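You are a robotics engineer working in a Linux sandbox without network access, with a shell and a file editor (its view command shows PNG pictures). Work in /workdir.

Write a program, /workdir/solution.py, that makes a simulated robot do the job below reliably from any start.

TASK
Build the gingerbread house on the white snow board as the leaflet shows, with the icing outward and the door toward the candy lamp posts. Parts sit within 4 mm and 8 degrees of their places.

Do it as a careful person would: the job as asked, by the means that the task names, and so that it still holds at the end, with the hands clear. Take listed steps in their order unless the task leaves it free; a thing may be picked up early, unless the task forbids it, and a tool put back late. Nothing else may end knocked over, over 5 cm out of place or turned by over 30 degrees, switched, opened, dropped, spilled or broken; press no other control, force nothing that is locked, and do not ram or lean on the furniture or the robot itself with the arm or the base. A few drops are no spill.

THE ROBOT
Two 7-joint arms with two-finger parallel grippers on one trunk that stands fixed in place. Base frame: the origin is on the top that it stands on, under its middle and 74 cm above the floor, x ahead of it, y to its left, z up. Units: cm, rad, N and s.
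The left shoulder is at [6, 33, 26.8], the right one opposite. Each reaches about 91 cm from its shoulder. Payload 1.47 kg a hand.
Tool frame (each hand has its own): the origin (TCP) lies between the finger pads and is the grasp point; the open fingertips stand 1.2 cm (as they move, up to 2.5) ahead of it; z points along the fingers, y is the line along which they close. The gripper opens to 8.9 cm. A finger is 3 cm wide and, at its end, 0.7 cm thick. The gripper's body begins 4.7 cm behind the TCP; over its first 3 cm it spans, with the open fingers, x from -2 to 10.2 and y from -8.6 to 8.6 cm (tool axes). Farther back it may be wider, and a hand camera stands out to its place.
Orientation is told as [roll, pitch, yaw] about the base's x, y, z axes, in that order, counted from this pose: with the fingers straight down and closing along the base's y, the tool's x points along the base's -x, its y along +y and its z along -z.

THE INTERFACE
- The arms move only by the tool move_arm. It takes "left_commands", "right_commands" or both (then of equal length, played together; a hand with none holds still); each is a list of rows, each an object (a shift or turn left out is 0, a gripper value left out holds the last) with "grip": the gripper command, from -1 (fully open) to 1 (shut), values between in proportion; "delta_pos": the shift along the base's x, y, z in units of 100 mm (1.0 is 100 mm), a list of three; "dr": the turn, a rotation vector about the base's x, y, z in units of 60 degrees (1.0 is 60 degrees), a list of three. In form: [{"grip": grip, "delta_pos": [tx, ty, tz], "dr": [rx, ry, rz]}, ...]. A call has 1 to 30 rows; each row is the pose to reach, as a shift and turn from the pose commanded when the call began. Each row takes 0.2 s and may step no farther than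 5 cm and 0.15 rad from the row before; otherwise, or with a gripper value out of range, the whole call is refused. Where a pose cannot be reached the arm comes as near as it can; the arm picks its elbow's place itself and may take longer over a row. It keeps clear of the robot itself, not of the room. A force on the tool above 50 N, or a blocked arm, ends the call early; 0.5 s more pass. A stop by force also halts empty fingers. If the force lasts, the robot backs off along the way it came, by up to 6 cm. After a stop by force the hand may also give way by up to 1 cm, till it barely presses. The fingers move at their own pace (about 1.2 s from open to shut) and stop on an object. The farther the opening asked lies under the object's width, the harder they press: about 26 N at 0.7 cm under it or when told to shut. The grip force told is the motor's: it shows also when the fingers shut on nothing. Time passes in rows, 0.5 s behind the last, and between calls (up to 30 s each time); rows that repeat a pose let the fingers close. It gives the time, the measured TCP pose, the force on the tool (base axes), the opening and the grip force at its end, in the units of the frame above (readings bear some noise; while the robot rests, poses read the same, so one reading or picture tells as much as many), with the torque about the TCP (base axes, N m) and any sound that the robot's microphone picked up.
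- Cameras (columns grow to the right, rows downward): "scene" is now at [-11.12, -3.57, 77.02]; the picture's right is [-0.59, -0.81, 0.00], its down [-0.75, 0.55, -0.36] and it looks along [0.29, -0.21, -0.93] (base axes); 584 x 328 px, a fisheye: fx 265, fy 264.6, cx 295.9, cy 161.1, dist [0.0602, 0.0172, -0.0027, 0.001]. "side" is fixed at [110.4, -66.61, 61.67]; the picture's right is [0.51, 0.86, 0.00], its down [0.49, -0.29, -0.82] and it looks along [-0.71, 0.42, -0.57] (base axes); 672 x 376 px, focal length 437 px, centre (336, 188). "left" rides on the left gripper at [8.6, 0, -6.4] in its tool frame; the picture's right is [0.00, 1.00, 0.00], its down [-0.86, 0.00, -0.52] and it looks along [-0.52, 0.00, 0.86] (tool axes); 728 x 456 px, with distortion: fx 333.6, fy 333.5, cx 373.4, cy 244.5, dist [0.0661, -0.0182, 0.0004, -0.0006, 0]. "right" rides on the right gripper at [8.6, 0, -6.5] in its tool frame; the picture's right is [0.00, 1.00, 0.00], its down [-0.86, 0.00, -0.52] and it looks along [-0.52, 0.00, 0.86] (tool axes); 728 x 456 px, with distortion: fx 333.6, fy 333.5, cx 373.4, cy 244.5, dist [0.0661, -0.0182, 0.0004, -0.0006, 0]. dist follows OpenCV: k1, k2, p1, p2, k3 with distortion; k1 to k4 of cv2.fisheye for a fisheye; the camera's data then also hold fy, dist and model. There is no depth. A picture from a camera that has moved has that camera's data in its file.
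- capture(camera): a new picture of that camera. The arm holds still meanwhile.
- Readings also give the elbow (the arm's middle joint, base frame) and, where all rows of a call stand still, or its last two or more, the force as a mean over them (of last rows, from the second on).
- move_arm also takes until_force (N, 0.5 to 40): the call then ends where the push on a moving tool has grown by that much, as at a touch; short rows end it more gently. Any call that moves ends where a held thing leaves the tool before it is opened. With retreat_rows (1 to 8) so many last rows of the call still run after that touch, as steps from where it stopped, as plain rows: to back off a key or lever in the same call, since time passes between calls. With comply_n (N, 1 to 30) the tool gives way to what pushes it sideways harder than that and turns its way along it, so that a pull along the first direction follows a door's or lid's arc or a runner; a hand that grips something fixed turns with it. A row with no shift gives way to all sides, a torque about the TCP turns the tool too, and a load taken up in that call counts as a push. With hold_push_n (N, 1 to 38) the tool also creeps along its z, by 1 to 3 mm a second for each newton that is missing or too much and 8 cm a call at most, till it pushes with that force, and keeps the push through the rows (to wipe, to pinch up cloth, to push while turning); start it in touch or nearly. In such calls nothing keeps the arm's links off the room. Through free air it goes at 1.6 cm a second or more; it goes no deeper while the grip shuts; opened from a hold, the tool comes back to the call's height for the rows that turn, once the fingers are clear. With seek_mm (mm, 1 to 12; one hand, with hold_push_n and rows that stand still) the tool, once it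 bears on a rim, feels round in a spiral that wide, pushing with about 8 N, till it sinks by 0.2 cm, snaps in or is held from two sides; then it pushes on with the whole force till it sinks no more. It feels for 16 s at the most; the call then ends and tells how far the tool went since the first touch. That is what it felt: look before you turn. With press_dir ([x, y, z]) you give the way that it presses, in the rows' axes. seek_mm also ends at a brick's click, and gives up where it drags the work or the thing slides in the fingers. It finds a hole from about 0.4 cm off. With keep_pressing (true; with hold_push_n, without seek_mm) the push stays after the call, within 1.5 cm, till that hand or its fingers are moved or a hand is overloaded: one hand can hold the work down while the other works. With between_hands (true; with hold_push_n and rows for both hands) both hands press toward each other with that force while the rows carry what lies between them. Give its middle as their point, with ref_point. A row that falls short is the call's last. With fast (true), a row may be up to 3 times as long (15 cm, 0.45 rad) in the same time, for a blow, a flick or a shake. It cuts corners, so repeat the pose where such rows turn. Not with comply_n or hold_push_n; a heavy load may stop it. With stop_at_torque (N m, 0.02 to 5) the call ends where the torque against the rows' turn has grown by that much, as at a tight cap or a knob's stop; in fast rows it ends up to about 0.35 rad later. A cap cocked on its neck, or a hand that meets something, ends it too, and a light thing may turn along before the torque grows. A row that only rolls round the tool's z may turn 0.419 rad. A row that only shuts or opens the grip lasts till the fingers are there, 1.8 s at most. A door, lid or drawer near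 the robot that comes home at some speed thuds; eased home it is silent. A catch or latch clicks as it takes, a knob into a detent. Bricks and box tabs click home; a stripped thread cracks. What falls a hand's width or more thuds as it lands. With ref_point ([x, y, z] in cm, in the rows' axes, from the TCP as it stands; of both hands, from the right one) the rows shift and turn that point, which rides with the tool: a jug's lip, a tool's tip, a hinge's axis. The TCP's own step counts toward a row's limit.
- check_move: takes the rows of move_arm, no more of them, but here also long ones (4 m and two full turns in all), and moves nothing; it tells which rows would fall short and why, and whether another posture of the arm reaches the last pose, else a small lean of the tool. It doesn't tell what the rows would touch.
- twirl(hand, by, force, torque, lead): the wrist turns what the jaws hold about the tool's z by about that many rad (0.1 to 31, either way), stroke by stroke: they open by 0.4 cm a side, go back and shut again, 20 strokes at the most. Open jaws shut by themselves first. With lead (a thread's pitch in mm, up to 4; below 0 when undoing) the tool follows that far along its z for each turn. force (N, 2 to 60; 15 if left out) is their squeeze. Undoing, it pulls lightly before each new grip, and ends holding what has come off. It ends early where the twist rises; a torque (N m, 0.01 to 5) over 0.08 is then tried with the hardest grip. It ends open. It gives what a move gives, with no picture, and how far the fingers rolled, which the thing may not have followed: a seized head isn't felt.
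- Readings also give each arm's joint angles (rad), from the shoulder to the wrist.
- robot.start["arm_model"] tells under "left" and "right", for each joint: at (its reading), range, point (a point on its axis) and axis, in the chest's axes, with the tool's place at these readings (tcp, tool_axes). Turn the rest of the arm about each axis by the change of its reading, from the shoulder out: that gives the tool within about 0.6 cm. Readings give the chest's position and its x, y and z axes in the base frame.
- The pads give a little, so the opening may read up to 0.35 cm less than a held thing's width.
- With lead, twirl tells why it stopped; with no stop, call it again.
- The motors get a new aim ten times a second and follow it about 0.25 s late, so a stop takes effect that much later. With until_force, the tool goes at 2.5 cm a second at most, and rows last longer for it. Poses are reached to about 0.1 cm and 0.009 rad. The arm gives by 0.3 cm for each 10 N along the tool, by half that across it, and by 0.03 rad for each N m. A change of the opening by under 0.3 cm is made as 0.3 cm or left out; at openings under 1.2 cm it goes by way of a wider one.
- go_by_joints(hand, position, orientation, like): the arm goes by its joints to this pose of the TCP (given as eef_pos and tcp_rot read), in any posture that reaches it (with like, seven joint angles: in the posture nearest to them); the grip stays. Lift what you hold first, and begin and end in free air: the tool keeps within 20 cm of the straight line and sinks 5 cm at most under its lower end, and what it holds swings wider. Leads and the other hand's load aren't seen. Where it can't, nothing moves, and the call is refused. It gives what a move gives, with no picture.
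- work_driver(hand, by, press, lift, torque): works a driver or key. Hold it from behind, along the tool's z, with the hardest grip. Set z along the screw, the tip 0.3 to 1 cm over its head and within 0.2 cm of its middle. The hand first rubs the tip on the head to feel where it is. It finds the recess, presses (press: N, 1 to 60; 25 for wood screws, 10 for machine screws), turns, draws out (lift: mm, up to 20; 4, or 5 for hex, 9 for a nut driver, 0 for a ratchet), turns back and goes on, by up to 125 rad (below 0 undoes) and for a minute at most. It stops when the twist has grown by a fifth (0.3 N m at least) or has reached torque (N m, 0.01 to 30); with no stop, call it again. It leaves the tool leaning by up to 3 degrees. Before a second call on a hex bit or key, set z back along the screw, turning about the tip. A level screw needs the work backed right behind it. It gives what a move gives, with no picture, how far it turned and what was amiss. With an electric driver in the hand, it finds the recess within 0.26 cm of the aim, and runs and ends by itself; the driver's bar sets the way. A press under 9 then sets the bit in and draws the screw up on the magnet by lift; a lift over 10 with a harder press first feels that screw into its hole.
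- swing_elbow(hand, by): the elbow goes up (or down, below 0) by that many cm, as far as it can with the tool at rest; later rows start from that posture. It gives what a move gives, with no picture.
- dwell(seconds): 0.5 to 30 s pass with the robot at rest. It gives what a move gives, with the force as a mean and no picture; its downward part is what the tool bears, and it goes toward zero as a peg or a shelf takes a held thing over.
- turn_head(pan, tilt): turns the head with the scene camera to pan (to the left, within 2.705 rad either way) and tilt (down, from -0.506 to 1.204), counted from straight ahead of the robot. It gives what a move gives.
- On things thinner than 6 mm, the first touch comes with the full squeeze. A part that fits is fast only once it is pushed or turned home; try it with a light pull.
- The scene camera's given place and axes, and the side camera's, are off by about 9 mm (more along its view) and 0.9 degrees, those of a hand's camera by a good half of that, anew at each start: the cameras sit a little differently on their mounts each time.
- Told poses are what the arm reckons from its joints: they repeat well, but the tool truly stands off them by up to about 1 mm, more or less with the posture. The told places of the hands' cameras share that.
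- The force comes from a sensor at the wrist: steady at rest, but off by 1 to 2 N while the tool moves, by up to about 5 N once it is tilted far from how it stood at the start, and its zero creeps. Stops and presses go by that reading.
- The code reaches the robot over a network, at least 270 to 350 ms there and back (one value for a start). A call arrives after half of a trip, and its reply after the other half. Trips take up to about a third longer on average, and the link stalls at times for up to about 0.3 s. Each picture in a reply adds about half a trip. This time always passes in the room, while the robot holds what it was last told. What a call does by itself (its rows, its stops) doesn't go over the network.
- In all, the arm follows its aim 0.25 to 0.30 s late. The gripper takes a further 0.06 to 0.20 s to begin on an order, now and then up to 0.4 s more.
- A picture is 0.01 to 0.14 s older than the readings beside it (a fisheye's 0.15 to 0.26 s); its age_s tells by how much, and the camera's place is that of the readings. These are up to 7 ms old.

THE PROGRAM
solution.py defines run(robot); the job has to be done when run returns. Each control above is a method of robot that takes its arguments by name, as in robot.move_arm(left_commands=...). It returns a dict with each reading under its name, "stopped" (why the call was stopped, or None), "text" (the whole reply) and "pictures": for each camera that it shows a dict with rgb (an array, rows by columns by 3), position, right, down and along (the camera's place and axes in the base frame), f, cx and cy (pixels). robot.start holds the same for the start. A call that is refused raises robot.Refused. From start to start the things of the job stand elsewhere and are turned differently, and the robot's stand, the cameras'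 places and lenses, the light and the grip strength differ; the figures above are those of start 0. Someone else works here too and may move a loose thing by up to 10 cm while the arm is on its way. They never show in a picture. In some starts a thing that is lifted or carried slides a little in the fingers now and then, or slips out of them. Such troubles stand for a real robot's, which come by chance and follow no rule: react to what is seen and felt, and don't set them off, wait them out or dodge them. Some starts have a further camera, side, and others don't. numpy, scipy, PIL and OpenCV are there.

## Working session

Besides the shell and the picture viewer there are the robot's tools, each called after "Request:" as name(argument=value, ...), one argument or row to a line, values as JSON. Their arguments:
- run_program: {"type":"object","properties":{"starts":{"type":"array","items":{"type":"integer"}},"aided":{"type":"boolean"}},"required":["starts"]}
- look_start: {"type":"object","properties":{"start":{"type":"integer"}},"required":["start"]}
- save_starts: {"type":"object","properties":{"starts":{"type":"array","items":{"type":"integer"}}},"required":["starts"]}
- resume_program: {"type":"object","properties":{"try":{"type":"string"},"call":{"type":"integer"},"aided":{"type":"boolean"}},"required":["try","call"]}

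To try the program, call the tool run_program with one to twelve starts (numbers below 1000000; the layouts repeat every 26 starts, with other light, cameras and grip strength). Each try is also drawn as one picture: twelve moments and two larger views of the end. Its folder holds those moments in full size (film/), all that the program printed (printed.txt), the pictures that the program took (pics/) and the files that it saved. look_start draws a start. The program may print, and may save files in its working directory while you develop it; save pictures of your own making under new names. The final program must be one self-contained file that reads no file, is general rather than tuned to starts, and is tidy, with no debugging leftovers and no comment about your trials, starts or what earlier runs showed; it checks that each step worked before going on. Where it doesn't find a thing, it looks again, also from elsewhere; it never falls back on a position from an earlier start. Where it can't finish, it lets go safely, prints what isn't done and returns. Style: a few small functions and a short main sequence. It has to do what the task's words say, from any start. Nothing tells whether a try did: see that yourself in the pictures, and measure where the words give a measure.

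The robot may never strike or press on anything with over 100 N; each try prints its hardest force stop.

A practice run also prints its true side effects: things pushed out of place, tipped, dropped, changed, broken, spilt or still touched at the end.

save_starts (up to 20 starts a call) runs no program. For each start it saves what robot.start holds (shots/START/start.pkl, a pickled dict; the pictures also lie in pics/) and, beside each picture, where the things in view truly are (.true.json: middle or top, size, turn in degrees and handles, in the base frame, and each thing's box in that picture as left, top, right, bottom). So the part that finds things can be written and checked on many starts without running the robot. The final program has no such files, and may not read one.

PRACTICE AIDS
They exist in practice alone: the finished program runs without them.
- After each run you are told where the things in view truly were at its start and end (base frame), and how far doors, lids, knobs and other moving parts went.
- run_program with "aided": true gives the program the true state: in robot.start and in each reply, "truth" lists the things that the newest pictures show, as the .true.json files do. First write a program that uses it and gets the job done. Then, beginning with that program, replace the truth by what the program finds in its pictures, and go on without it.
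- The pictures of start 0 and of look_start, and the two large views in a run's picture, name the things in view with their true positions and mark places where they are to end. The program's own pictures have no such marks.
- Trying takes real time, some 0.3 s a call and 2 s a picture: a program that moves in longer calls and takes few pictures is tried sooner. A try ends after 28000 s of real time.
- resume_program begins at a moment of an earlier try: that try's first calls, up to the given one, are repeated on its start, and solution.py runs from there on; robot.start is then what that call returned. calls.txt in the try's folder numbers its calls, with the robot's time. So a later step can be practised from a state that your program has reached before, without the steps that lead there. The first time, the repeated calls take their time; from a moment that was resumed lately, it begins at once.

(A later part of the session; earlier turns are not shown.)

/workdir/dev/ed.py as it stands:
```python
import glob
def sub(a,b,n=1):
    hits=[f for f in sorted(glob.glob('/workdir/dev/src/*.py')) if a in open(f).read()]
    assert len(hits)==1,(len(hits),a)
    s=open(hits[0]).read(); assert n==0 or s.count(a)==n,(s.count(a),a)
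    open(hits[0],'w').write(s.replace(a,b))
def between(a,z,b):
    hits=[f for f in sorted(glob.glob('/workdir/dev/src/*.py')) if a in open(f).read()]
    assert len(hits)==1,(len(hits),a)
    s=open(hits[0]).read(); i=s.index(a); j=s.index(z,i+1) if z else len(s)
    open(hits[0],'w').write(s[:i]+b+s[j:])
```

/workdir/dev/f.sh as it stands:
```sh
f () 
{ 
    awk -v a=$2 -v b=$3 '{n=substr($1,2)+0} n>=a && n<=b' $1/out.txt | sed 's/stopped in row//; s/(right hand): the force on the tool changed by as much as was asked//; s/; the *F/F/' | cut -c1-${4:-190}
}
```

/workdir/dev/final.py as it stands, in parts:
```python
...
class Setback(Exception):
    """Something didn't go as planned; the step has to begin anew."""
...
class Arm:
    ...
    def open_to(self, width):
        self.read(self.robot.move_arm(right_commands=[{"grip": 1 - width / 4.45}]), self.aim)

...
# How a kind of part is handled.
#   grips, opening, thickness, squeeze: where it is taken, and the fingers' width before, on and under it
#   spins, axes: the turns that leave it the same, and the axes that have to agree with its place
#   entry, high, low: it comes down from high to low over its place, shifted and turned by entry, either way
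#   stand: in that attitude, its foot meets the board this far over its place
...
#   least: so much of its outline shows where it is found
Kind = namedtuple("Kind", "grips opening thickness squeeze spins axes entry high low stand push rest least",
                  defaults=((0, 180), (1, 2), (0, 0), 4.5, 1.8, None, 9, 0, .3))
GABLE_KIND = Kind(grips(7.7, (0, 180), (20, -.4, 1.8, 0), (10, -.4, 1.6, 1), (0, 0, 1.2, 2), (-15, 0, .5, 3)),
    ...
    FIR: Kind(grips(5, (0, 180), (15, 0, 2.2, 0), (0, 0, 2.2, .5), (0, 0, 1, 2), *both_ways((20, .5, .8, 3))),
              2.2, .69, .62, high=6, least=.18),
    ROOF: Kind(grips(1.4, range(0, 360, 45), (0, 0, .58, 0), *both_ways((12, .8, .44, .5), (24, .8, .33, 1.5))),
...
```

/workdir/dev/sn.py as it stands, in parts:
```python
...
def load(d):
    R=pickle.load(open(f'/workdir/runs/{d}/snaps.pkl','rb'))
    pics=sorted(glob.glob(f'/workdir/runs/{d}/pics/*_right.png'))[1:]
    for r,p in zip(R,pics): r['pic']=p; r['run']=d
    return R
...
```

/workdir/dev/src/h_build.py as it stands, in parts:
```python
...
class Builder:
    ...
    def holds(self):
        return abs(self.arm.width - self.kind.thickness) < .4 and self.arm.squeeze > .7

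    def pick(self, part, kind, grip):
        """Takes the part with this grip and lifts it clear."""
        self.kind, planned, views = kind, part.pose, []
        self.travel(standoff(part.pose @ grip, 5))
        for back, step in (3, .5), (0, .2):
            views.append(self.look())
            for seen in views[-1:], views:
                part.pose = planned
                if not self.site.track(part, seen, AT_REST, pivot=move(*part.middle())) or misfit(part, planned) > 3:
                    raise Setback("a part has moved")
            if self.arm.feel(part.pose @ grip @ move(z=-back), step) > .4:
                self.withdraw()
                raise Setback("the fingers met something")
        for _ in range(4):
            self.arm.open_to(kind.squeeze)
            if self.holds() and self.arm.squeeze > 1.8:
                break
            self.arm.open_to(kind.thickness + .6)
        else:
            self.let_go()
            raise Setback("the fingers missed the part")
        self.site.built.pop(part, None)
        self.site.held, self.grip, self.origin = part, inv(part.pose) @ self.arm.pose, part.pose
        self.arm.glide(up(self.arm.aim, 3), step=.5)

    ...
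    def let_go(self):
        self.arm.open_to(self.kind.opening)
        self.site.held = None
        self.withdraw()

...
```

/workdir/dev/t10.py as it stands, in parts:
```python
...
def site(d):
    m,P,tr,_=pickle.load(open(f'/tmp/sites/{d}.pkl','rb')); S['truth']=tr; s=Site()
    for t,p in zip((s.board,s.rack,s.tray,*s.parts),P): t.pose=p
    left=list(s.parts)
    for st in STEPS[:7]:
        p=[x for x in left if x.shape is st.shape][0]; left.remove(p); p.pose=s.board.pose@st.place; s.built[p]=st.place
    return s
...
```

```bash
cd /workdir/runs; source ../dev/f.sh; f 030_start532 343 410 170 | grep -v "track board"; echo; f 030_start536 363 380 170; f 030_start536 50 56 150 | grep -E "window|door"
```

```text
[344 826s] PLAN fir drawback [0] tcp (0.1 -0.0 5.3) z (-0.26 0.00 -0.97) pick lean/twist (1 15) 172 put (0 15) 175 cpu 56
[346 831s]   track fir (108, 116) at(23.6 -29.3 4.4) tilt 1 ERR(0.1 -0.1 -0.0) ttilt 0
[346 831s]   track fir (108, 116) at(23.6 -29.3 4.4) tilt 1 ERR(0.1 -0.1 -0.0) ttilt 0
[348 835s]   track fir (58, 61) at(23.7 -29.3 4.4) tilt 1 ERR(0.2 -0.1 -0.0) ttilt 0
[348 835s]   track fir (166, 177) at(23.6 -29.3 4.4) tilt 1 ERR(0.1 -0.1 -0.0) ttilt 0
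[350 841s]   grip 0.62 0.73 18.5
[354 850s]   load at(58.0 -28.5 10.6) tilt 0 ERR(0.1 -0.0 0.5) ttilt 3 grip (0.06 0.00 5.27) (-0.26 0.00 -0.97) w 0.67 18.8
[357 855s]   load at(58.1 -28.6 6.4) tilt 0 ERR(0.2 -0.0 0.5) ttilt 3 grip (0.06 0.00 5.27) (-0.26 0.00 -0.97) w 0.67 19.5
[359 860s] stop:  14 F [1.1, 0.2, 1.9]
[360 862s] stop:  6 F [0.8, 0.2, 2.0]
[360 862s]   feel left 0.8 z 7.01
[360 862s] LOWER False (0.09 0.01 0.54)
[364 867s]   load at(58.0 -28.5 9.0) tilt 0 ERR(0.1 -0.0 0.5) ttilt 3 grip (0.06 0.00 5.27) (-0.26 0.00 -0.97) w 0.67 18.8
[367 871s]   load at(57.9 -28.6 6.4) tilt 0 ERR(0.1 -0.0 0.5) ttilt 2 grip (0.06 0.00 5.27) (-0.26 0.00 -0.97) w 0.67 19.0
[369 877s] stop:  13 F [0.1, 0.5, 2.1]
[370 879s] stop:  5 F [0.1, 0.2, 1.9]
[370 879s]   feel left 0.8 z 7.01
[370 879s] LOWER False (0.07 0.02 0.54)
[374 883s]   load at(58.0 -28.6 8.9) tilt 0 ERR(0.1 -0.1 0.5) ttilt 3 grip (0.06 0.00 5.27) (-0.26 0.00 -0.97) w 0.67 18.9
[377 888s]   load at(57.9 -28.6 6.4) tilt 0 ERR(0.1 -0.1 0.5) ttilt 3 grip (0.06 0.00 5.27) (-0.26 0.00 -0.97) w 0.67 18.8
[379 894s] stop:  14 F [0.7, 0.3, 1.1]
[380 896s] stop:  6 F [1.6, -0.2, 1.2]
[380 896s]   feel left 0.89 z 7.0
[380 896s] LOWER False (0.47 -0.01 0.53)
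[384 900s]   load at(58.0 -28.6 8.9) tilt 1 ERR(0.1 -0.1 0.5) ttilt 6 grip (0.06 0.00 5.27) (-0.26 0.00 -0.97) w 0.67 18.9
[387 905s]   load at(57.9 -28.6 6.4) tilt 0 ERR(0.1 -0.1 0.5) ttilt 6 grip (0.06 0.00 5.27) (-0.26 0.00 -0.97) w 0.67 18.7
[389 911s] stop:  13 F [0.2, 0.5, 1.9]
[390 912s] stop:  4 F [0.3, 0.4, 1.8]
[390 912s]   feel left 0.81 z 7.03
[390 912s] LOWER False (-0.05 -0.01 0.56)
[394 917s]   load at(58.0 -28.6 8.9) tilt 0 ERR(0.1 -0.1 0.4) ttilt 5 grip (0.06 0.00 5.27) (-0.26 0.00 -0.97) w 0.67 18.8
[397 921s]   load at(58.0 -28.6 6.4) tilt 0 ERR(0.1 -0.0 0.5) ttilt 6 grip (0.06 0.00 5.27) (-0.26 0.00 -0.97) w 0.67 19.2
[399 927s] stop:  13 F [1.9, 2.0, 1.1]
[400 929s] stop:  6 F [0.7, -0.4, 1.9]
[401 931s] stop:  4 F [0.3, 0.3, 1.7]
[401 931s]   feel left 0.49 z 6.7
[401 931s] LOWER True (-0.00 0.05 0.23)
[410 952s]   best window [(72, 107), (72, 107), (55, 142)] at(50.2 -13.3 6.7) tilt 1 ERR(0.1 -0.0 0.0) ttilt 0
[410 952s]   track window (55, 142) at(50.2 -13.3 6.7) tilt 1 ERR(0.1 -0.0 0.0) ttilt 0
[410 952s]   best door [(72, 145), (72, 145), (54, 169)] at(49.9 -24.3 6.7) tilt 2 ERR(0.0 -0.1 -0.0) ttilt 0
[410 952s]   track door (54, 169) at(49.9 -24.3 6.7) tilt 2 ERR(0.0 -0.1 -0.0) ttilt 0
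[410 952s]   best roof [(217, 338), (216, 338), (212, 338)] at(45.9 -18.7 10.6) tilt 40 ERR(0.0 -0.1 -0.1) ttilt 40
[410 952s]   track roof (212, 338) at(45.9 -18.7 10.6) tilt 40 ERR(0.0 -0.1 -0.1) ttilt 40
[410 952s]   best roof [(231, 348), (231, 348), (230, 348)] at(54.2 -18.8 10.6) tilt 40 ERR(0.1 -0.0 -0.1) ttilt 40
[410 952s]   track roof (225, 348) at(54.2 -18.8 10.6) tilt 40 ERR(0.1 -0.0 -0.1) ttilt 40
[410 952s]   best stick [(72, 162), (72, 162), (60, 163)] at(50.0 -18.9 13.1) tilt 1 ERR(0.0 0.0 -0.0) ttilt 90
[410 952s]   track stick (60, 163) at(50.0 -18.9 13.1) tilt 1 ERR(0.0 0.0 -0.0) ttilt 90
[410 952s]   best lamp [(63, 86), (62, 83), (62, 83)] at(52.6 -29.2 4.0) tilt 1 ERR(0.1 -0.1 -0.0) ttilt 0
[410 952s]   track lamp (60, 84) at(52.6 -29.2 4.0) tilt 1 ERR(0.1 -0.1 -0.0) ttilt 0
[410 952s]   track lamp (59, 70) at(47.0 -29.0 3.9) tilt 3 ERR(0.1 0.0 -0.1) ttilt 0
[410 952s]   best fir [(24, 298), (21, 301), (32, 350)] None
[410 952s]   track fir (24, 298) None
[410 952s] PRINT fir: a part isn't where it was put

[363 868s] PLAN fir drawback [0] tcp (0.1 -0.0 5.3) z (-0.26 0.00 -0.97) pick lean/twist (1 15) 172 put (1 15) 167 cpu 67
[365 874s]   track fir (50, 57) at(23.6 -29.2 4.4) tilt 1 ERR(0.1 0.0 -0.0) ttilt 0
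[365 874s]   track fir (50, 57) at(23.6 -29.2 4.4) tilt 1 ERR(0.1 0.0 -0.0) ttilt 0
[367 877s]   track fir (42, 117) at(23.6 -29.2 4.4) tilt 1 ERR(0.1 -0.0 -0.0) ttilt 0
[367 877s]   track fir (100, 174) at(23.6 -29.2 4.4) tilt 1 ERR(0.1 -0.0 -0.0) ttilt 0
[369 883s]   grip 0.62 0.71 0.2
[370 884s]   grip 1.29 1.29 0.1
[371 886s]   grip 0.62 0.71 1.6
[372 887s]   grip 1.29 1.29 0.1
[373 888s]   grip 0.62 0.71 1.8
[374 890s]   grip 1.29 1.29 0.0
[375 891s]   grip 0.62 0.71 1.7
[376 892s]   grip 1.29 1.29 0.1
[378 896s] PRINT fir: the fingers missed the part
[50 125s]   best door [(317, 497), (274, 427), (245, 354)] at(23.6 -12.5 6.6) tilt 0 ERR(0.1 -0.1 0.1) ttilt 0
[50 125s]   best window [(244, 317), (266, 418), (271, 456)] at(23.9 -7.4 6.5) tilt 8 ERR(0.0 -0.0 0.0) ttilt 8
[50 125s]   track door (333, 492) at(23.6 -12.5 6.6) tilt 0 ERR(0.1 -0.1 0.1) ttilt 0
[50 125s]   track window (272, 403) at(23.9 -7.5 6.5) tilt 8 ERR(0.0 -0.1 0.0) ttilt 8
[55 148s] PLAN window drawback [3] tcp (0.5 0.0 9.6) z (-0.26 0.00 -0.97) pick lean/twist (7 15) 320 put (-1 -15) 141 cpu 20
```

View /workdir/runs/030_start532/film.png

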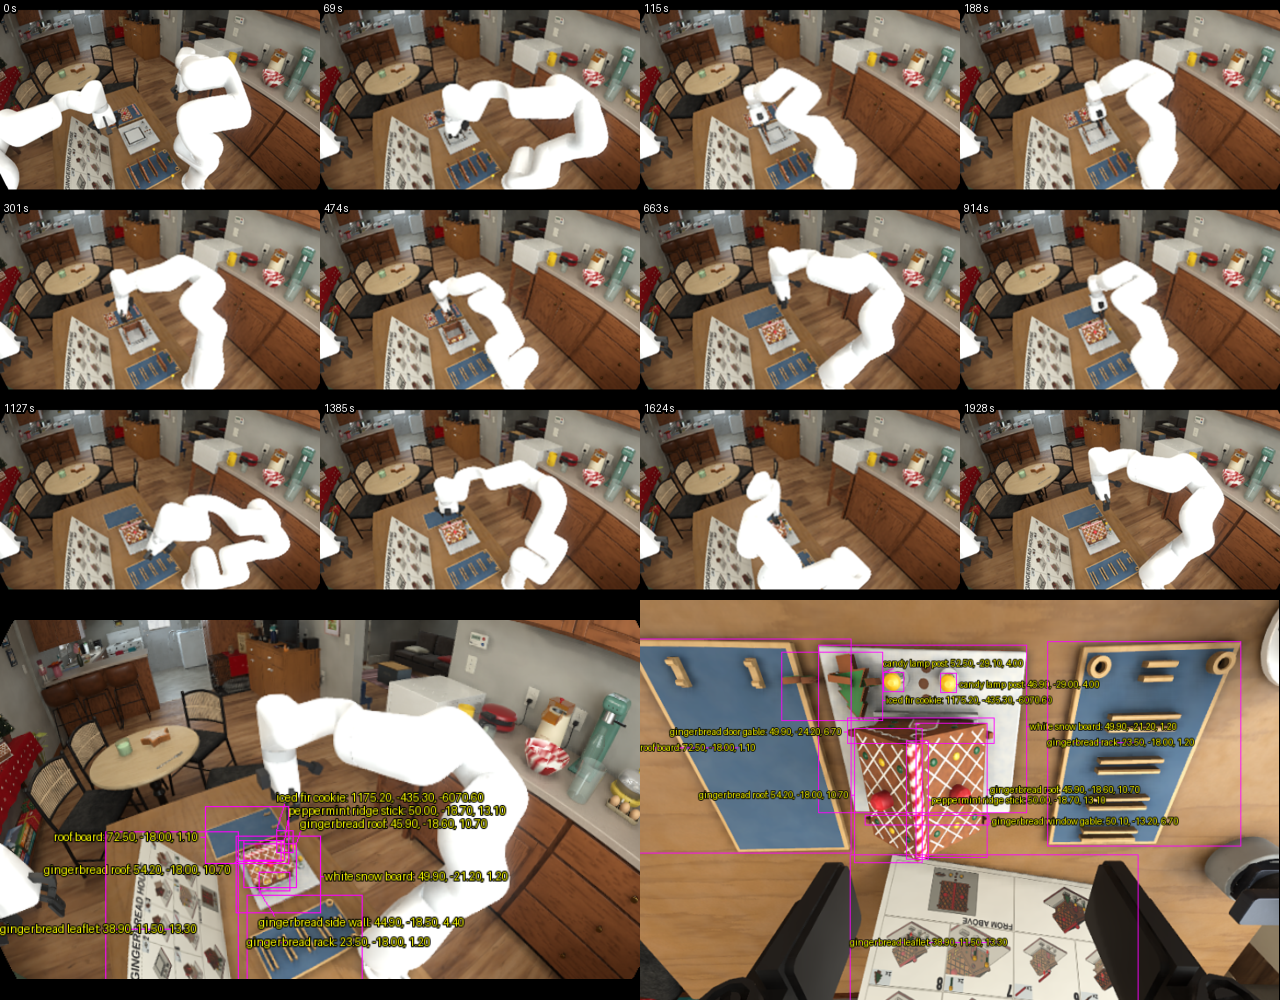

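```bash
cd /workdir/runs; python3 - <<'E'
import pickle
st,C=pickle.load(open('030_start532/calls.pkl','rb'))
for n in (359,360,379,380,389,390,397,398,399,400,401,402,403):
    name,k,r=C[n-1]
    print(n,name,{a:b for a,b in k.items() if a!='right_commands'},len(k.get('right_commands',[])),r['right_eef_pos'],r['right_contact_force'],r['right_torque'],r['right_grip_width'],r['right_finger_force'],[l for l in r['text'].split('\n') if 'sound' in l.lower() or 'heard' in l.lower()])
print(C[400][2]['text'][:1200])
E
cat ../dev/x_fir.py | head -40; grep -l "broken" */printed.txt */*.txt 2>/dev/null | head; ls 030_start532
```

```text
359 move_arm {'until_force': 9} 14 [58.23, -28.5, 7.01] [1.1, 0.2, 1.9] [-0.06, 0.06, 0.01] 0.67 18.9 []
360 move_arm {'until_force': 9} 6 [58.24, -28.54, 7.01] [0.8, 0.2, 2.0] [-0.04, 0.06, 0.0] 0.67 18.9 []
379 move_arm {'until_force': 9} 14 [58.19, -28.61, 7.0] [0.7, 0.3, 1.1] [-0.06, 0.09, 0.01] 0.67 18.8 []
380 move_arm {'until_force': 9} 6 [58.22, -28.63, 7.0] [1.6, -0.2, 1.2] [-0.04, 0.05, 0.01] 0.67 18.8 []
389 move_arm {'until_force': 9} 14 [58.26, -28.61, 7.03] [0.2, 0.5, 1.9] [-0.05, 0.1, 0.03] 0.67 18.7 []
390 move_arm {'until_force': 9} 6 [58.27, -28.61, 7.03] [0.3, 0.4, 1.8] [-0.03, 0.12, 0.03] 0.67 18.2 []

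def _tr2(b,part):
    b.look(); x=min([x for x in _S['truth'] if _KEY[_NAMES[part.shape]] in x['name']],key=lambda x:norm(x['centre']-part.middle()))
    return (x['centre'][2],x['tilt'])
def _take(b,step):
    arm,site=b.arm,b.site
    part=site.spare_parts(step)[0]; settle_roll(part)
    grip,spin,entry=plan(arm,part,site.board.pose@step.place,site.obstacles(part))
    b.pick(part,grip); place=step.place@spin; _log('grip',arm.width,arm.squeeze)
    b.travel(reachable(b.over(place@entry,4.5))); return part,place,entry
def _lamp(b,step,offs):
    arm,site=b.arm,b.site; kind=KINDS[LAMP]; part,place,entry=_take(b,step); ok=True
    for n,(dx,dy) in enumerate(offs):
        v=b.regard()
        if not ok: b.measure_load(v)
        arm.feel(b.over(place@entry,kind.low),.4); b.gauge(kind,place@entry); arm.feel(b.over(place,kind.low),.3); b.regard(); e=_err(part)
        Y=unit(arm.pose[:2,1]); d=np.array([*(dy*Y+dx*np.array([Y[1],-Y[0]])),0])@(site.board.pose@place)[:3,:3]
        ok=b.lower_into(kind,place@move(*d)); t=_tr2(b,part); _log('TRIAL lamp',(dx,dy),ok,t,'gz %.2f'%b.grip[2,3],'|',e[e.index('ERR'):])
        if n==len(offs)-1: break
        arm.glide(up(arm.aim,3.5),step=.5)
    b.let_go(kind); part.pose=site.board.pose@place; b.go_home()
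def _run(robot):
    b=Builder(robot); b.arm.get_ready(); b.survey(); kind=KINDS[FIR]
    try:
        for dx,dy in (0,0),(.15,0),(-.15,0),(0,.12),(0,-.12),(.3,0),(-.3,0),(.2,.2),(-.2,-.2):
            part,place,entry=_take(b,STEPS[9]); b.regard(); b.arm.feel(b.over(place,kind.low),.4); b.regard(); e=_err(part); eb=_err(b.site.board)
            b.lower_into(kind,place@move(dx,dy)); t=_tr2(b,part); b.let_go(kind); part.pose=b.site.board.pose@place; t2=_tr2(b,part)
            _log('TRIAL fir',(dx,dy),t,'->',t2,'|',e[e.index('ERR'):],'board',eb[eb.index('ERR'):-8])
            if t2[0]!=4.6: b.inspect()
    except (Setback,robot.Refused,TypeError,IndexError) as e:
        _log('TRIAL setback',e); b.put_back(); b.survey()
    _lamp(b,STEPS[8],[(0,0),(.2,0),(-.2,0),(0,.15),(0,-.15),(.35,0),(-.35,0),(0,.3),(0,0),(0,-.3),(0,0)])
calls.pkl
calls.txt
film
film.png
out.txt
pics
printed.txt
snaps.pkl
solution.pyTraceback (most recent call last):
  File "<stdin>", line 5, in <module>
KeyError: 'right_eef_pos'
```

```bash
cd /workdir/runs; python3 - <<'E'
import pickle
st,C=pickle.load(open('030_start532/calls.pkl','rb'))
for n in range(396,406):
    name,k,r=C[n-1]
    if 'right_eef_pos' in r: print(n,name,{a:b for a,b in k.items() if a!='right_commands'},len(k.get('right_commands',[])),r['right_eef_pos'],r['right_contact_force'],r['right_torque'],r['right_grip_width'],r['right_finger_force'],[l for l in r['text'].split('\n') if 'sound' in l.lower() or 'heard' in l.lower()], [x for x in r if not x.startswith(('left','right'))])
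E
grep -h "TRIAL fir" */out.txt | cut -c1-170 | head -40; grep -h "grip 0.62" 02[4-9]*/out.txt 030*/out.txt | awk '{print $5,$6}' | sort | tr '\n' ';'
```

```text
396 move_arm {'until_force': 4} 1 [58.05, -28.63, 8.22] [0.6, 0.4, 0.8] [-0.05, 0.05, 0.02] 0.67 19.2 [] ['stopped', 'text', 't', 'chest position', 'chest axes', 'head pan, tilt', 'truth', 'pictures']
398 move_arm {'until_force': 4} 2 [58.08, -28.8, 8.13] [0.7, 0.3, 1.0] [-0.03, 0.06, 0.01] 0.67 18.8 [] ['stopped', 'text', 't', 'chest position', 'chest axes', 'head pan, tilt', 'truth', 'pictures']
399 move_arm {'until_force': 9} 13 [58.23, -28.66, 6.99] [1.9, 2.0, 1.1] [0.06, 0.01, 0.02] 0.73 18.9 [] ['stopped', 'text', 't', 'chest position', 'chest axes', 'head pan, tilt', 'stopped in row 13 (right hand)', 'truth', 'pictures']
400 move_arm {'until_force': 9} 6 [58.04, -28.91, 6.76] [0.7, -0.4, 1.9] [-0.08, 0.06, 0.03] 0.95 22.2 ['heard: crash'] ['stopped', 'text', 't', 'chest position', 'chest axes', 'head pan, tilt', 'heard', 'stopped in row 6 (right hand)', 'truth', 'pictures']
401 move_arm {'until_force': 9} 4 [58.1, -28.74, 6.7] [0.3, 0.3, 1.7] [-0.04, 0.07, 0.01] 0.95 21.7 [] ['stopped', 'text', 't', 'chest position', 'chest axes', 'head pan, tilt', 'stopped in row 4 (right hand)', 'truth', 'pictures']
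402 move_arm {} 1 [57.97, -28.8, 6.7] [0.6, 0.5, 0.6] [-0.05, 0.06, 0.01] 2.16 0.1 [] ['stopped', 'text', 't', 'chest position', 'chest axes', 'head pan, tilt', 'truth', 'pictures']
403 move_arm {} 10 [58.82, -28.8, 14.56] [0.5, 0.4, 0.7] [-0.05, 0.04, 0.01] 2.16 0.0 [] ['stopped', 'text', 't', 'chest position', 'chest axes', 'head pan, tilt', 'truth', 'pictures']
404 move_arm {} 1 [58.82, -28.79, 14.53] [0.5, 0.5, 0.8] [-0.06, 0.03, 0.02] 8.88 0.1 [] ['stopped', 'text', 't', 'chest position', 'chest axes', 'head pan, tilt', 'truth', 'pictures']
405 move_arm {} 14 [52.53, -17.07, 20.72] [0.6, 0.8, 0.8] [-0.12, 0.09, 0.0] 8.88 0.1 [] ['stopped', 'text', 't', 'chest position', 'chest axes', 'head pan, tilt', 'truth', 'pictures']
[35 87s] TRIAL fir press (0, 0) OK (-0.05 -0.01 -0.32) 3s | before inhand(1122.4 -338.6 -6080.1) tilt0 board[50.2, -21.2]-2.0 
[39 95s] TRIAL fir press (0.15, 0) OK (0.15 -0.00 -0.36) 3s | before inhand(1152.2 -357.6 -6073.4) tilt0 board[50.2, -21.2]-2.0 
[43 102s] TRIAL fir press (-0.15, 0) OK (-0.17 -0.01 -0.30) 3s | before inhand(1107.8 -374.5 -6080.6) tilt0 board[50.2, -21.2]-2.0 
[47 110s] TRIAL fir press (0, 0.15) OK (0.03 0.14 -0.30) 3s | before inhand(1108.1 -374.5 -6080.7) tilt0 board[50.2, -21.2]-2.0 
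[51 117s] TRIAL fir press (0, -0.15) OK (-0.01 -0.16 -0.30) 3s | before inhand(1119.6 -370.1 -6078.8) tilt0 board[50.2, -21.2]-2.0 
[55 124s] TRIAL fir press (0.25, 0.15) OK (0.24 0.16 -0.33) 3s | before inhand(1123.0 -359.7 -6078.7) tilt0 board[50.2, -21.2]-2.0 
[59 132s] TRIAL fir press (-0.25, -0.15) OK (-0.27 -0.15 -0.36) 3s | before inhand(1119.0 -371.3 -6078.8) tilt0 board[50.2, -21.2]-2.0 
[63 139s] TRIAL fir seek (0, 0) OK (-0.01 -0.03 -0.21) 3s | before inhand(1135.1 -366.4 -6076.2) tilt0 board[50.2, -21.2]-2.0 
[67 146s] TRIAL fir seek (0.15, 0) OK (0.13 -0.05 -0.18) 3s | before inhand(1132.3 -374.4 -6076.1) tilt0 board[50.2, -21.2]-2.0 
[71 153s] TRIAL fir seek (-0.15, 0) OK (-0.16 0.01 -0.22) 3s | before inhand(1135.0 -365.4 -6076.1) tilt0 board[50.2, -21.2]-2.0 
[75 161s] TRIAL fir seek (0, 0.15) OK (0.00 0.17 -0.22) 3s | before inhand(1132.4 -374.5 -6076.1) tilt0 board[50.2, -21.2]-2.0 
[79 168s] TRIAL fir seek (0, -0.15) OK (0.03 -0.15 -0.16) 3s | before inhand(1134.7 -361.1 -6076.5) tilt0 board[50.2, -21.2]-2.0 
[83 176s] TRIAL fir seek (0.25, 0.15) OK (0.21 0.13 -0.25) 3s | before inhand(1132.3 -374.3 -6076.1) tilt0 board[50.2, -21.2]-2.0 
[87 183s] TRIAL fir seek (-0.25, -0.15) OK (-0.26 -0.13 -0.28) 3s | before inhand(1122.5 -372.3 -6078.1) tilt0 board[50.2, -21.2]-2.0 
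[93 199s] TRIAL fir dither (0, 0) OK (-0.03 -0.01 -0.18) 11s | before inhand(1120.4 -379.9 -6078.1) tilt0 board[50.2, -21.2]-2.0 True
[99 214s] TRIAL fir dither (0.15, 0) OK (0.09 0.02 -0.15) 11s | before inhand(1135.4 -371.0 -6075.7) tilt0 board[50.2, -21.2]-2.0 True
[105 230s] TRIAL fir dither (-0.15, 0) OK (-0.10 0.01 -0.24) 12s | before inhand(1120.1 -380.0 -6077.9) tilt0 board[50.2, -21.2]-2.0 True
[111 246s] TRIAL fir dither (0, 0.15) OK (-0.02 0.11 -0.19) 12s | before inhand(1109.0 -359.9 -6081.4) tilt0 board[50.2, -21.2]-2.0 True
[117 262s] TRIAL fir dither (0, -0.15) OK (0.07 -0.20 -0.15) 12s | before inhand(1108.9 -360.0 -6081.3) tilt0 board[50.2, -21.2]-2.0 True
[123 277s] TRIAL fir dither (0.25, 0.15) OK (0.25 0.14 -0.18) 12s | before inhand(1109.6 -357.5 -6081.3) tilt0 board[50.2, -21.2]-2.0 True
[129 293s] TRIAL fir dither (-0.25, -0.15) OK (-0.23 -0.18 -0.22) 12s | before inhand(1102.5 -360.1 -6082.4) tilt0 board[50.2, -21.2]-2.0 True
[35 90s] TRIAL fir press (0, 0) OK (0.02 -0.03 -0.31) 3s | before inhand(1112.1 -459.8 -6074.0) tilt0 board[49.1, -23.0]3.0 
[39 97s] TRIAL fir press (0.15, 0) OK (0.18 0.05 -0.28) 3s | before inhand(1111.7 -448.6 -6074.9) tilt0 board[49.1, -23.0]3.0 
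[43 105s] TRIAL fir press (-0.15, 0) OK (-0.13 0.04 -0.28) 3s | before inhand(1081.2 -490.0 -6077.1) tilt0 board[49.1, -23.0]3.0 
[47 112s] TRIAL fir press (0, 0.15) OK (0.02 0.20 -0.28) 4s | before inhand(1116.0 -438.8 -6074.8) tilt0 board[49.1, -23.0]3.0 
[51 120s] TRIAL fir press (0, -0.15) OK (-0.03 -0.21 -0.32) 3s | before inhand(1081.4 -495.7 -6076.7) tilt0 board[49.1, -23.0]3.0 
[55 128s] TRIAL fir press (0.25, 0.15) OK (0.27 0.17 -0.30) 4s | before inhand(1111.6 -448.5 -6074.9) tilt0 board[49.1, -23.0]3.0 
[59 135s] TRIAL fir press (-0.25, -0.15) OK (-0.24 -0.17 -0.30) 3s | before inhand(1081.9 -487.9 -6077.2) tilt0 board[49.1, -23.0]3.0 
[63 142s] TRIAL fir seek (0, 0) OK (-0.03 0.02 -0.22) 3s | before inhand(1106.7 -446.2 -6076.0) tilt0 board[49.1, -23.0]3.0 
[67 150s] TRIAL fir seek (0.15, 0) OK (0.13 0.00 -0.19) 3s | before inhand(1070.0 -487.8 -6079.4) tilt0 board[49.1, -23.0]3.0 
[71 157s] TRIAL fir seek (-0.15, 0) OK (-0.21 -0.03 -0.18) 3s | before inhand(1099.8 -447.5 -6077.1) tilt0 board[49.1, -23.0]3.0 
[75 165s] TRIAL fir seek (0, 0.15) OK (0.07 0.17 -0.26) 3s | before inhand(1100.1 -447.5 -6077.1) tilt0 board[49.1, -23.0]3.0 
[79 172s] TRIAL fir seek (0, -0.15) OK (0.01 -0.14 -0.20) 3s | before inhand(1070.1 -488.0 -6079.4) tilt0 board[49.1, -23.0]3.0 
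[83 180s] TRIAL fir seek (0.25, 0.15) OK (0.22 0.15 -0.22) 3s | before inhand(1099.9 -447.5 -6077.1) tilt0 board[49.1, -23.0]3.0 
[87 187s] TRIAL fir seek (-0.25, -0.15) OK (-0.23 -0.13 -0.26) 3s | before inhand(1099.7 -447.7 -6077.1) tilt0 board[49.1, -23.0]3.0 
[93 203s] TRIAL fir dither (0, 0) OK (0.04 0.02 -0.22) 12s | before inhand(1100.2 -447.4 -6077.1) tilt0 board[49.1, -23.0]3.0 True
[99 219s] TRIAL fir dither (0.15, 0) OK (0.14 -0.06 -0.24) 12s | before inhand(1071.0 -485.7 -6079.3) tilt0 board[49.1, -23.0]3.0 True
[105 234s] TRIAL fir dither (-0.15, 0) OK (-0.16 0.02 -0.24) 12s | before inhand(1106.8 -445.3 -6076.0) tilt0 board[49.1, -23.0]3.0 True
[111 250s] TRIAL fir dither (0, 0.15) OK (0.01 0.11 -0.19) 12s | before inhand(1107.7 -449.9 -6075.6) tilt0 board[49.1, -23.0]3.0 True
[117 266s] TRIAL fir dither (0, -0.15) OK (0.01 -0.17 -0.25) 12s | before inhand(1107.5 -450.0 -6075.5) tilt0 board[49.1, -23.0]3.0 True
0.68 21.9;0.68 3.3;0.69 4.2;0.7 0.8;0.7 1.8;0.7 2.0;0.7 2.1;0.7 2.5;0.7 3.0;0.7 3.3;0.71 0.0;0.71 0.2;0.71 0.2;0.71 1.3;0.71 1.5;0.71 1.6;0.71 1.7;0.71 1.7;0.71 1.7;0.71 1.8;0.71 1.9;0.71 2.2;0.71 2.3;0.71 2.6;0.71 2.7;0.71 22.8;0.71 3.5;0.71 3.6;0.71 4.4;0.72 0.0;0.72 0.1;0.72 0.1;0.72 0.5;0.72 0.7;0.72 0.9;0.72 1.0;0.72 1.5;0.72 1.5;0.72 1.9;0.72 2.0;0.72 2.0;0.72 2.1;0.72 2.2;0.72 2.3;0.72 2.4;0.72 2.5;0.72 2.6;0.72 2.6;0.72 2.7;0.72 2.8;0.72 3.0;0.72 3.0;0.72 3.5;0.72 3.6;0.72 4.1;0.72 5.1;0.73 0.1;0.73 1.3;0.73 1.3;0.73 18.5;0.73 2.0;0.73 2.0;0.73 2.1;0.73 2.4;0.73 3.1;
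```

```bash
cd /workdir/dev; grep -h -B1 -A1 "TRIAL fir press (0, 0)" ../runs/*/out.txt | grep -i "grip" | head; grep -h "PLAN fir" -A9 ../runs/0[01]*/out.txt | grep "grip 0\.[0-5]" | head -20; python3 - <<'E'
from ed import *
sub('''#   grips, opening, thickness, squeeze: where it is taken, and the fingers' width before, on and under it
''','''#   grips, opening, thickness, squeeze: where it is taken, and the fingers' width before, on and under it
#   bears: the hardest grip that it may be carried with
''')
sub('''Kind = namedtuple("Kind", "grips opening thickness squeeze spins axes entry high low stand push rest least",
                  defaults=((0, 180), (1, 2), (0, 0), 4.5, 1.8, None, 9, 0, .3))''',
'''Kind = namedtuple("Kind", "grips opening thickness squeeze bears spins axes entry high low stand push rest least",
                  defaults=(60, (0, 180), (1, 2), (0, 0), 4.5, 1.8, None, 9, 0, .3))''')
sub('''2.2, .69, .62, high=6, least=.18),''','''2.2, .69, .64, bears=8, high=6, least=.18),''')
sub('''    def pick(self, part, kind, grip):''','''    def close_fingers(self):
        """Closes the fingers, a little more or less each time, until they hold firmly but not too hard."""
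        width = self.kind.squeeze
        for _ in range(8):
            self.arm.open_to(width)
            if self.holds() and 1.8 < self.arm.squeeze < self.kind.bears:
                return
            width += .02 if self.arm.squeeze > 1.8 else -.008
            self.arm.open_to(self.kind.thickness + .6)
        self.let_go()
        raise Setback("the fingers missed the part")

    def pick(self, part, kind, grip):''')
between('''        for _ in range(4):
            self.arm.open_to(kind.squeeze)''','''        self.site.built.pop(part, None)
        self.site.held, self.grip''','''        self.close_fingers()
''')
E
./build.sh; sed -n '/def close_fingers/,/def regard/p' src/h_build.py
```

```text
[29 72s]   grip 0.2 0.88 18.7
[29 74s]   grip 0.2 1.03 27.5
1206 solution.py
    def close_fingers(self):
        """Closes the fingers, a little more or less each time, until they hold firmly but not too hard."""
        width = self.kind.squeeze
        for _ in range(8):
            self.arm.open_to(width)
            if self.holds() and 1.8 < self.arm.squeeze < self.kind.bears:
                return
            width += .02 if self.arm.squeeze > 1.8 else -.008
            self.arm.open_to(self.kind.thickness + .6)
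        self.let_go()
        raise Setback("the fingers missed the part")

    def pick(self, part, kind, grip):
        """Takes the part with this grip and lifts it clear."""
        self.kind, planned, views = kind, part.pose, []
        self.travel(standoff(part.pose @ grip, 5))
        for back, step in (3, .5), (0, .2):
            views.append(self.look())
            for seen in views[-1:], views:
                part.pose = planned
                if not self.site.track(part, seen, AT_REST, pivot=move(*part.middle())) or misfit(part, planned) > 3:
                    raise Setback("a part has moved")
            if self.arm.feel(part.pose @ grip @ move(z=-back), step) > .4:
                self.withdraw()
                raise Setback("the fingers met something")
        self.close_fingers()
        self.site.built.pop(part, None)
        self.site.held, self.grip, self.origin = part, inv(part.pose) @ self.arm.pose, part.pose
        self.arm.glide(up(self.arm.aim, 3), step=.5)

    def regard(self):
```

```bash
cd /workdir/runs; grep -H "TRIAL fir (" */out.txt | cut -c1-150 | head -40
```

```text
020_start1/out.txt:[40 92s] TRIAL fir (0, 0) (4.6, 0) -> (4.6, 0) | ERR(0.1 0.1 0.1) ttilt 1 board ERR(0.1 -0.0 0.1)
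020_start1/out.txt:[59 123s] TRIAL fir (0.15, 0) (4.7, 1) -> (4.6, 0) | ERR(0.0 0.1 0.0) ttilt 1 board ERR(0.1 0.0 0.1)
020_start1/out.txt:[78 153s] TRIAL fir (-0.15, 0) (4.6, 0) -> (4.6, 0) | ERR(0.1 0.0 0.0) ttilt 1 board ERR(0.1 0.0 0.1)
020_start1/out.txt:[97 183s] TRIAL fir (0, 0.12) (4.6, 1) -> (4.6, 0) | ERR(0.1 0.0 0.0) ttilt 1 board ERR(0.1 0.1 0.1)
020_start1/out.txt:[116 213s] TRIAL fir (0, -0.12) (4.6, 1) -> (4.6, 0) | ERR(0.1 0.1 -0.0) ttilt 1 board ERR(0.1 0.1 0.1)
020_start1/out.txt:[135 244s] TRIAL fir (0.3, 0) (5.6, 14) -> (2.4, 92) | ERR(0.0 0.1 0.0) ttilt 1 board ERR(0.0 0.0 0.1)
020_start4/out.txt:[42 97s] TRIAL fir (0, 0) (4.6, 0) -> (4.6, 0) | ERR(0.1 -0.0 0.1) ttilt 1 board ERR(0.1 -0.0 0.1)
020_start4/out.txt:[61 128s] TRIAL fir (0.15, 0) (4.6, 1) -> (4.6, 0) | ERR(0.1 -0.1 0.0) ttilt 1 board ERR(0.0 -0.0 0.1)
020_start4/out.txt:[80 158s] TRIAL fir (-0.15, 0) (4.7, 2) -> (4.6, 0) | ERR(-0.0 -0.1 -0.0) ttilt 1 board ERR(0.1 -0.0 0.1)
020_start4/out.txt:[99 188s] TRIAL fir (0, 0.12) (4.6, 1) -> (4.6, 0) | ERR(0.0 -0.1 0.1) ttilt 1 board ERR(0.0 -0.0 0.1)
020_start4/out.txt:[118 218s] TRIAL fir (0, -0.12) (4.6, 1) -> (4.6, 0) | ERR(0.1 -0.1 -0.0) ttilt 1 board ERR(0.1 -0.0 0.1)
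020_start4/out.txt:[137 248s] TRIAL fir (0.3, 0) (4.6, 3) -> (4.6, 0) | ERR(0.0 -0.0 0.0) ttilt 1 board ERR(0.1 -0.0 0.1)
020_start4/out.txt:[156 279s] TRIAL fir (-0.3, 0) (4.9, 3) -> (4.6, 0) | ERR(-0.0 0.0 -0.0) ttilt 1 board ERR(0.1 -0.0 0.1)
020_start4/out.txt:[175 309s] TRIAL fir (0.2, 0.2) (4.6, 3) -> (4.6, 0) | ERR(0.1 -0.1 0.1) ttilt 1 board ERR(0.0 -0.0 0.1)
020_start4/out.txt:[195 341s] TRIAL fir (-0.2, -0.2) (5.6, 1) -> (4.6, 0) | ERR(0.1 -0.1 -0.0) ttilt 1 board ERR(0.1 -0.1 0.1)
020_start7/out.txt:[40 94s] TRIAL fir (0, 0) (4.6, 0) -> (4.6, 0) | ERR(-0.0 0.0 0.0) ttilt 1 board ERR(0.2 0.0 0.1)
020_start7/out.txt:[59 125s] TRIAL fir (0.15, 0) (4.6, 2) -> (4.6, 0) | ERR(0.1 0.0 -0.0) ttilt 1 board ERR(0.1 0.0 0.1)
020_start7/out.txt:[78 155s] TRIAL fir (-0.15, 0) (4.6, 0) -> (4.6, 0) | ERR(0.0 0.1 -0.0) ttilt 1 board ERR(0.1 0.0 0.1)
020_start7/out.txt:[97 186s] TRIAL fir (0, 0.12) (4.6, 1) -> (4.6, 0) | ERR(0.1 0.0 -0.0) ttilt 1 board ERR(0.1 0.1 0.1)
020_start7/out.txt:[116 216s] TRIAL fir (0, -0.12) (4.6, 0) -> (4.6, 0) | ERR(0.1 0.0 0.0) ttilt 0 board ERR(0.1 0.0 0.1)
020_start7/out.txt:[135 246s] TRIAL fir (0.3, 0) (4.6, 3) -> (4.6, 0) | ERR(0.0 -0.0 0.1) ttilt 0 board ERR(0.1 0.0 0.1)
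020_start7/out.txt:[154 276s] TRIAL fir (-0.3, 0) (4.6, 3) -> (4.6, 0) | ERR(0.1 0.0 0.0) ttilt 0 board ERR(0.1 0.0 0.1)
020_start7/out.txt:[173 306s] TRIAL fir (0.2, 0.2) (5.3, 1) -> (4.6, 0) | ERR(0.1 0.0 -0.0) ttilt 0 board ERR(0.1 0.0 0.1)
020_start7/out.txt:[192 337s] TRIAL fir (-0.2, -0.2) (4.7, 2) -> (4.6, 0) | ERR(0.1 0.0 0.0) ttilt 0 board ERR(0.1 0.0 0.1)
```

Request:
resume_program(
  try="030_start532",
  call=343,
  aided=true,
)

```text
start 532: the program ran to its end; ended at 866 s after 18 calls; force stops 0; side effects: none; picture: runs/031_start532/film.png
truly, at the start (base frame, cm): white snow board middle [50.1, -21.2, 1.2], turned 0.0 degrees; gingerbread window gable middle [23.5, -6.8, 6.5], turned 0.0 degrees; gingerbread door gable middle [23.5, -12.4, 6.5], turned 0.0 degrees; gingerbread side wall middle [23.5, -18.0, 4.2], turned 0.0 degrees; gingerbread side wall middle [23.5, -23.6, 4.2], turned 0.0 degrees; gingerbread roof middle [72.5, -8.6, 2.3], turned 90.0 degrees; gingerbread roof middle [72.5, -20.2, 2.3], turned 90.0 degrees; peppermint ridge stick middle [72.5, -29.2, 2.3], turned 90.0 degrees; candy lamp post middle [14.0, -24.7, 2.8], turned 30.0 degrees; candy lamp post middle [33.2, -24.2, 2.8], turned 159.0 degrees; iced fir cookie middle [23.5, -29.2, 4.4], turned 0.0 degrees; gingerbread leaflet middle [38.9, 11.5, 13.3], turned -12.0 degrees; gingerbread rack middle [23.5, -18.0, 1.2], turned 0.0 degrees; roof board middle [72.5, -18.0, 1.1], turned 0.0 degrees
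truly, at the end (base frame, cm): white snow board middle [50.0, -21.2, 1.2], turned -1.0 degrees; gingerbread window gable middle [50.2, -13.2, 6.7], turned 179.0 degrees; gingerbread door gable middle [50.0, -24.1, 6.7], turned -1.0 degrees; gingerbread side wall middle [55.2, -18.8, 4.4], turned 89.0 degrees; gingerbread side wall middle [45.0, -18.6, 4.4], turned -91.0 degrees; gingerbread roof middle [54.2, -18.7, 10.7], turned -1.0 degrees; gingerbread roof middle [45.9, -18.6, 10.7], turned -1.0 degrees; peppermint ridge stick middle [50.1, -18.8, 13.1], turned 179.0 degrees; candy lamp post middle [47.1, -28.9, 4.0], turned -89.0 degrees; candy lamp post middle [52.7, -29.0, 4.0], turned 27.0 degrees; iced fir cookie middle [23.5, -29.2, 4.4], turned 0.0 degrees; roof board middle [72.5, -18.0, 1.1], turned 0.0 degrees; gingerbread leaflet middle [38.9, 11.5, 13.3], turned -12.0 degrees
^^^^^^^^^^^^^^^^^^^^^^^^^^^^^^^^^^^^^^^^^^^^^^^^^^^^^^^^^^^^^^^^^^^^^^
  File "solution.py", line 1167, in g
    r=f(*a,**k); after(r,*a,**k); return r
                 ~~~~~^^^^^^^^^^
  File "solution.py", line 1173, in _bf
    _log('  best',_NAMES[t.shape],sorted(_S['fits'],key=lambda r:r[1]/4-r[0])[:3],_err(t)); _S['fits']=[]
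                                         ~~^^^^^^^^
KeyError: 'fits'
```

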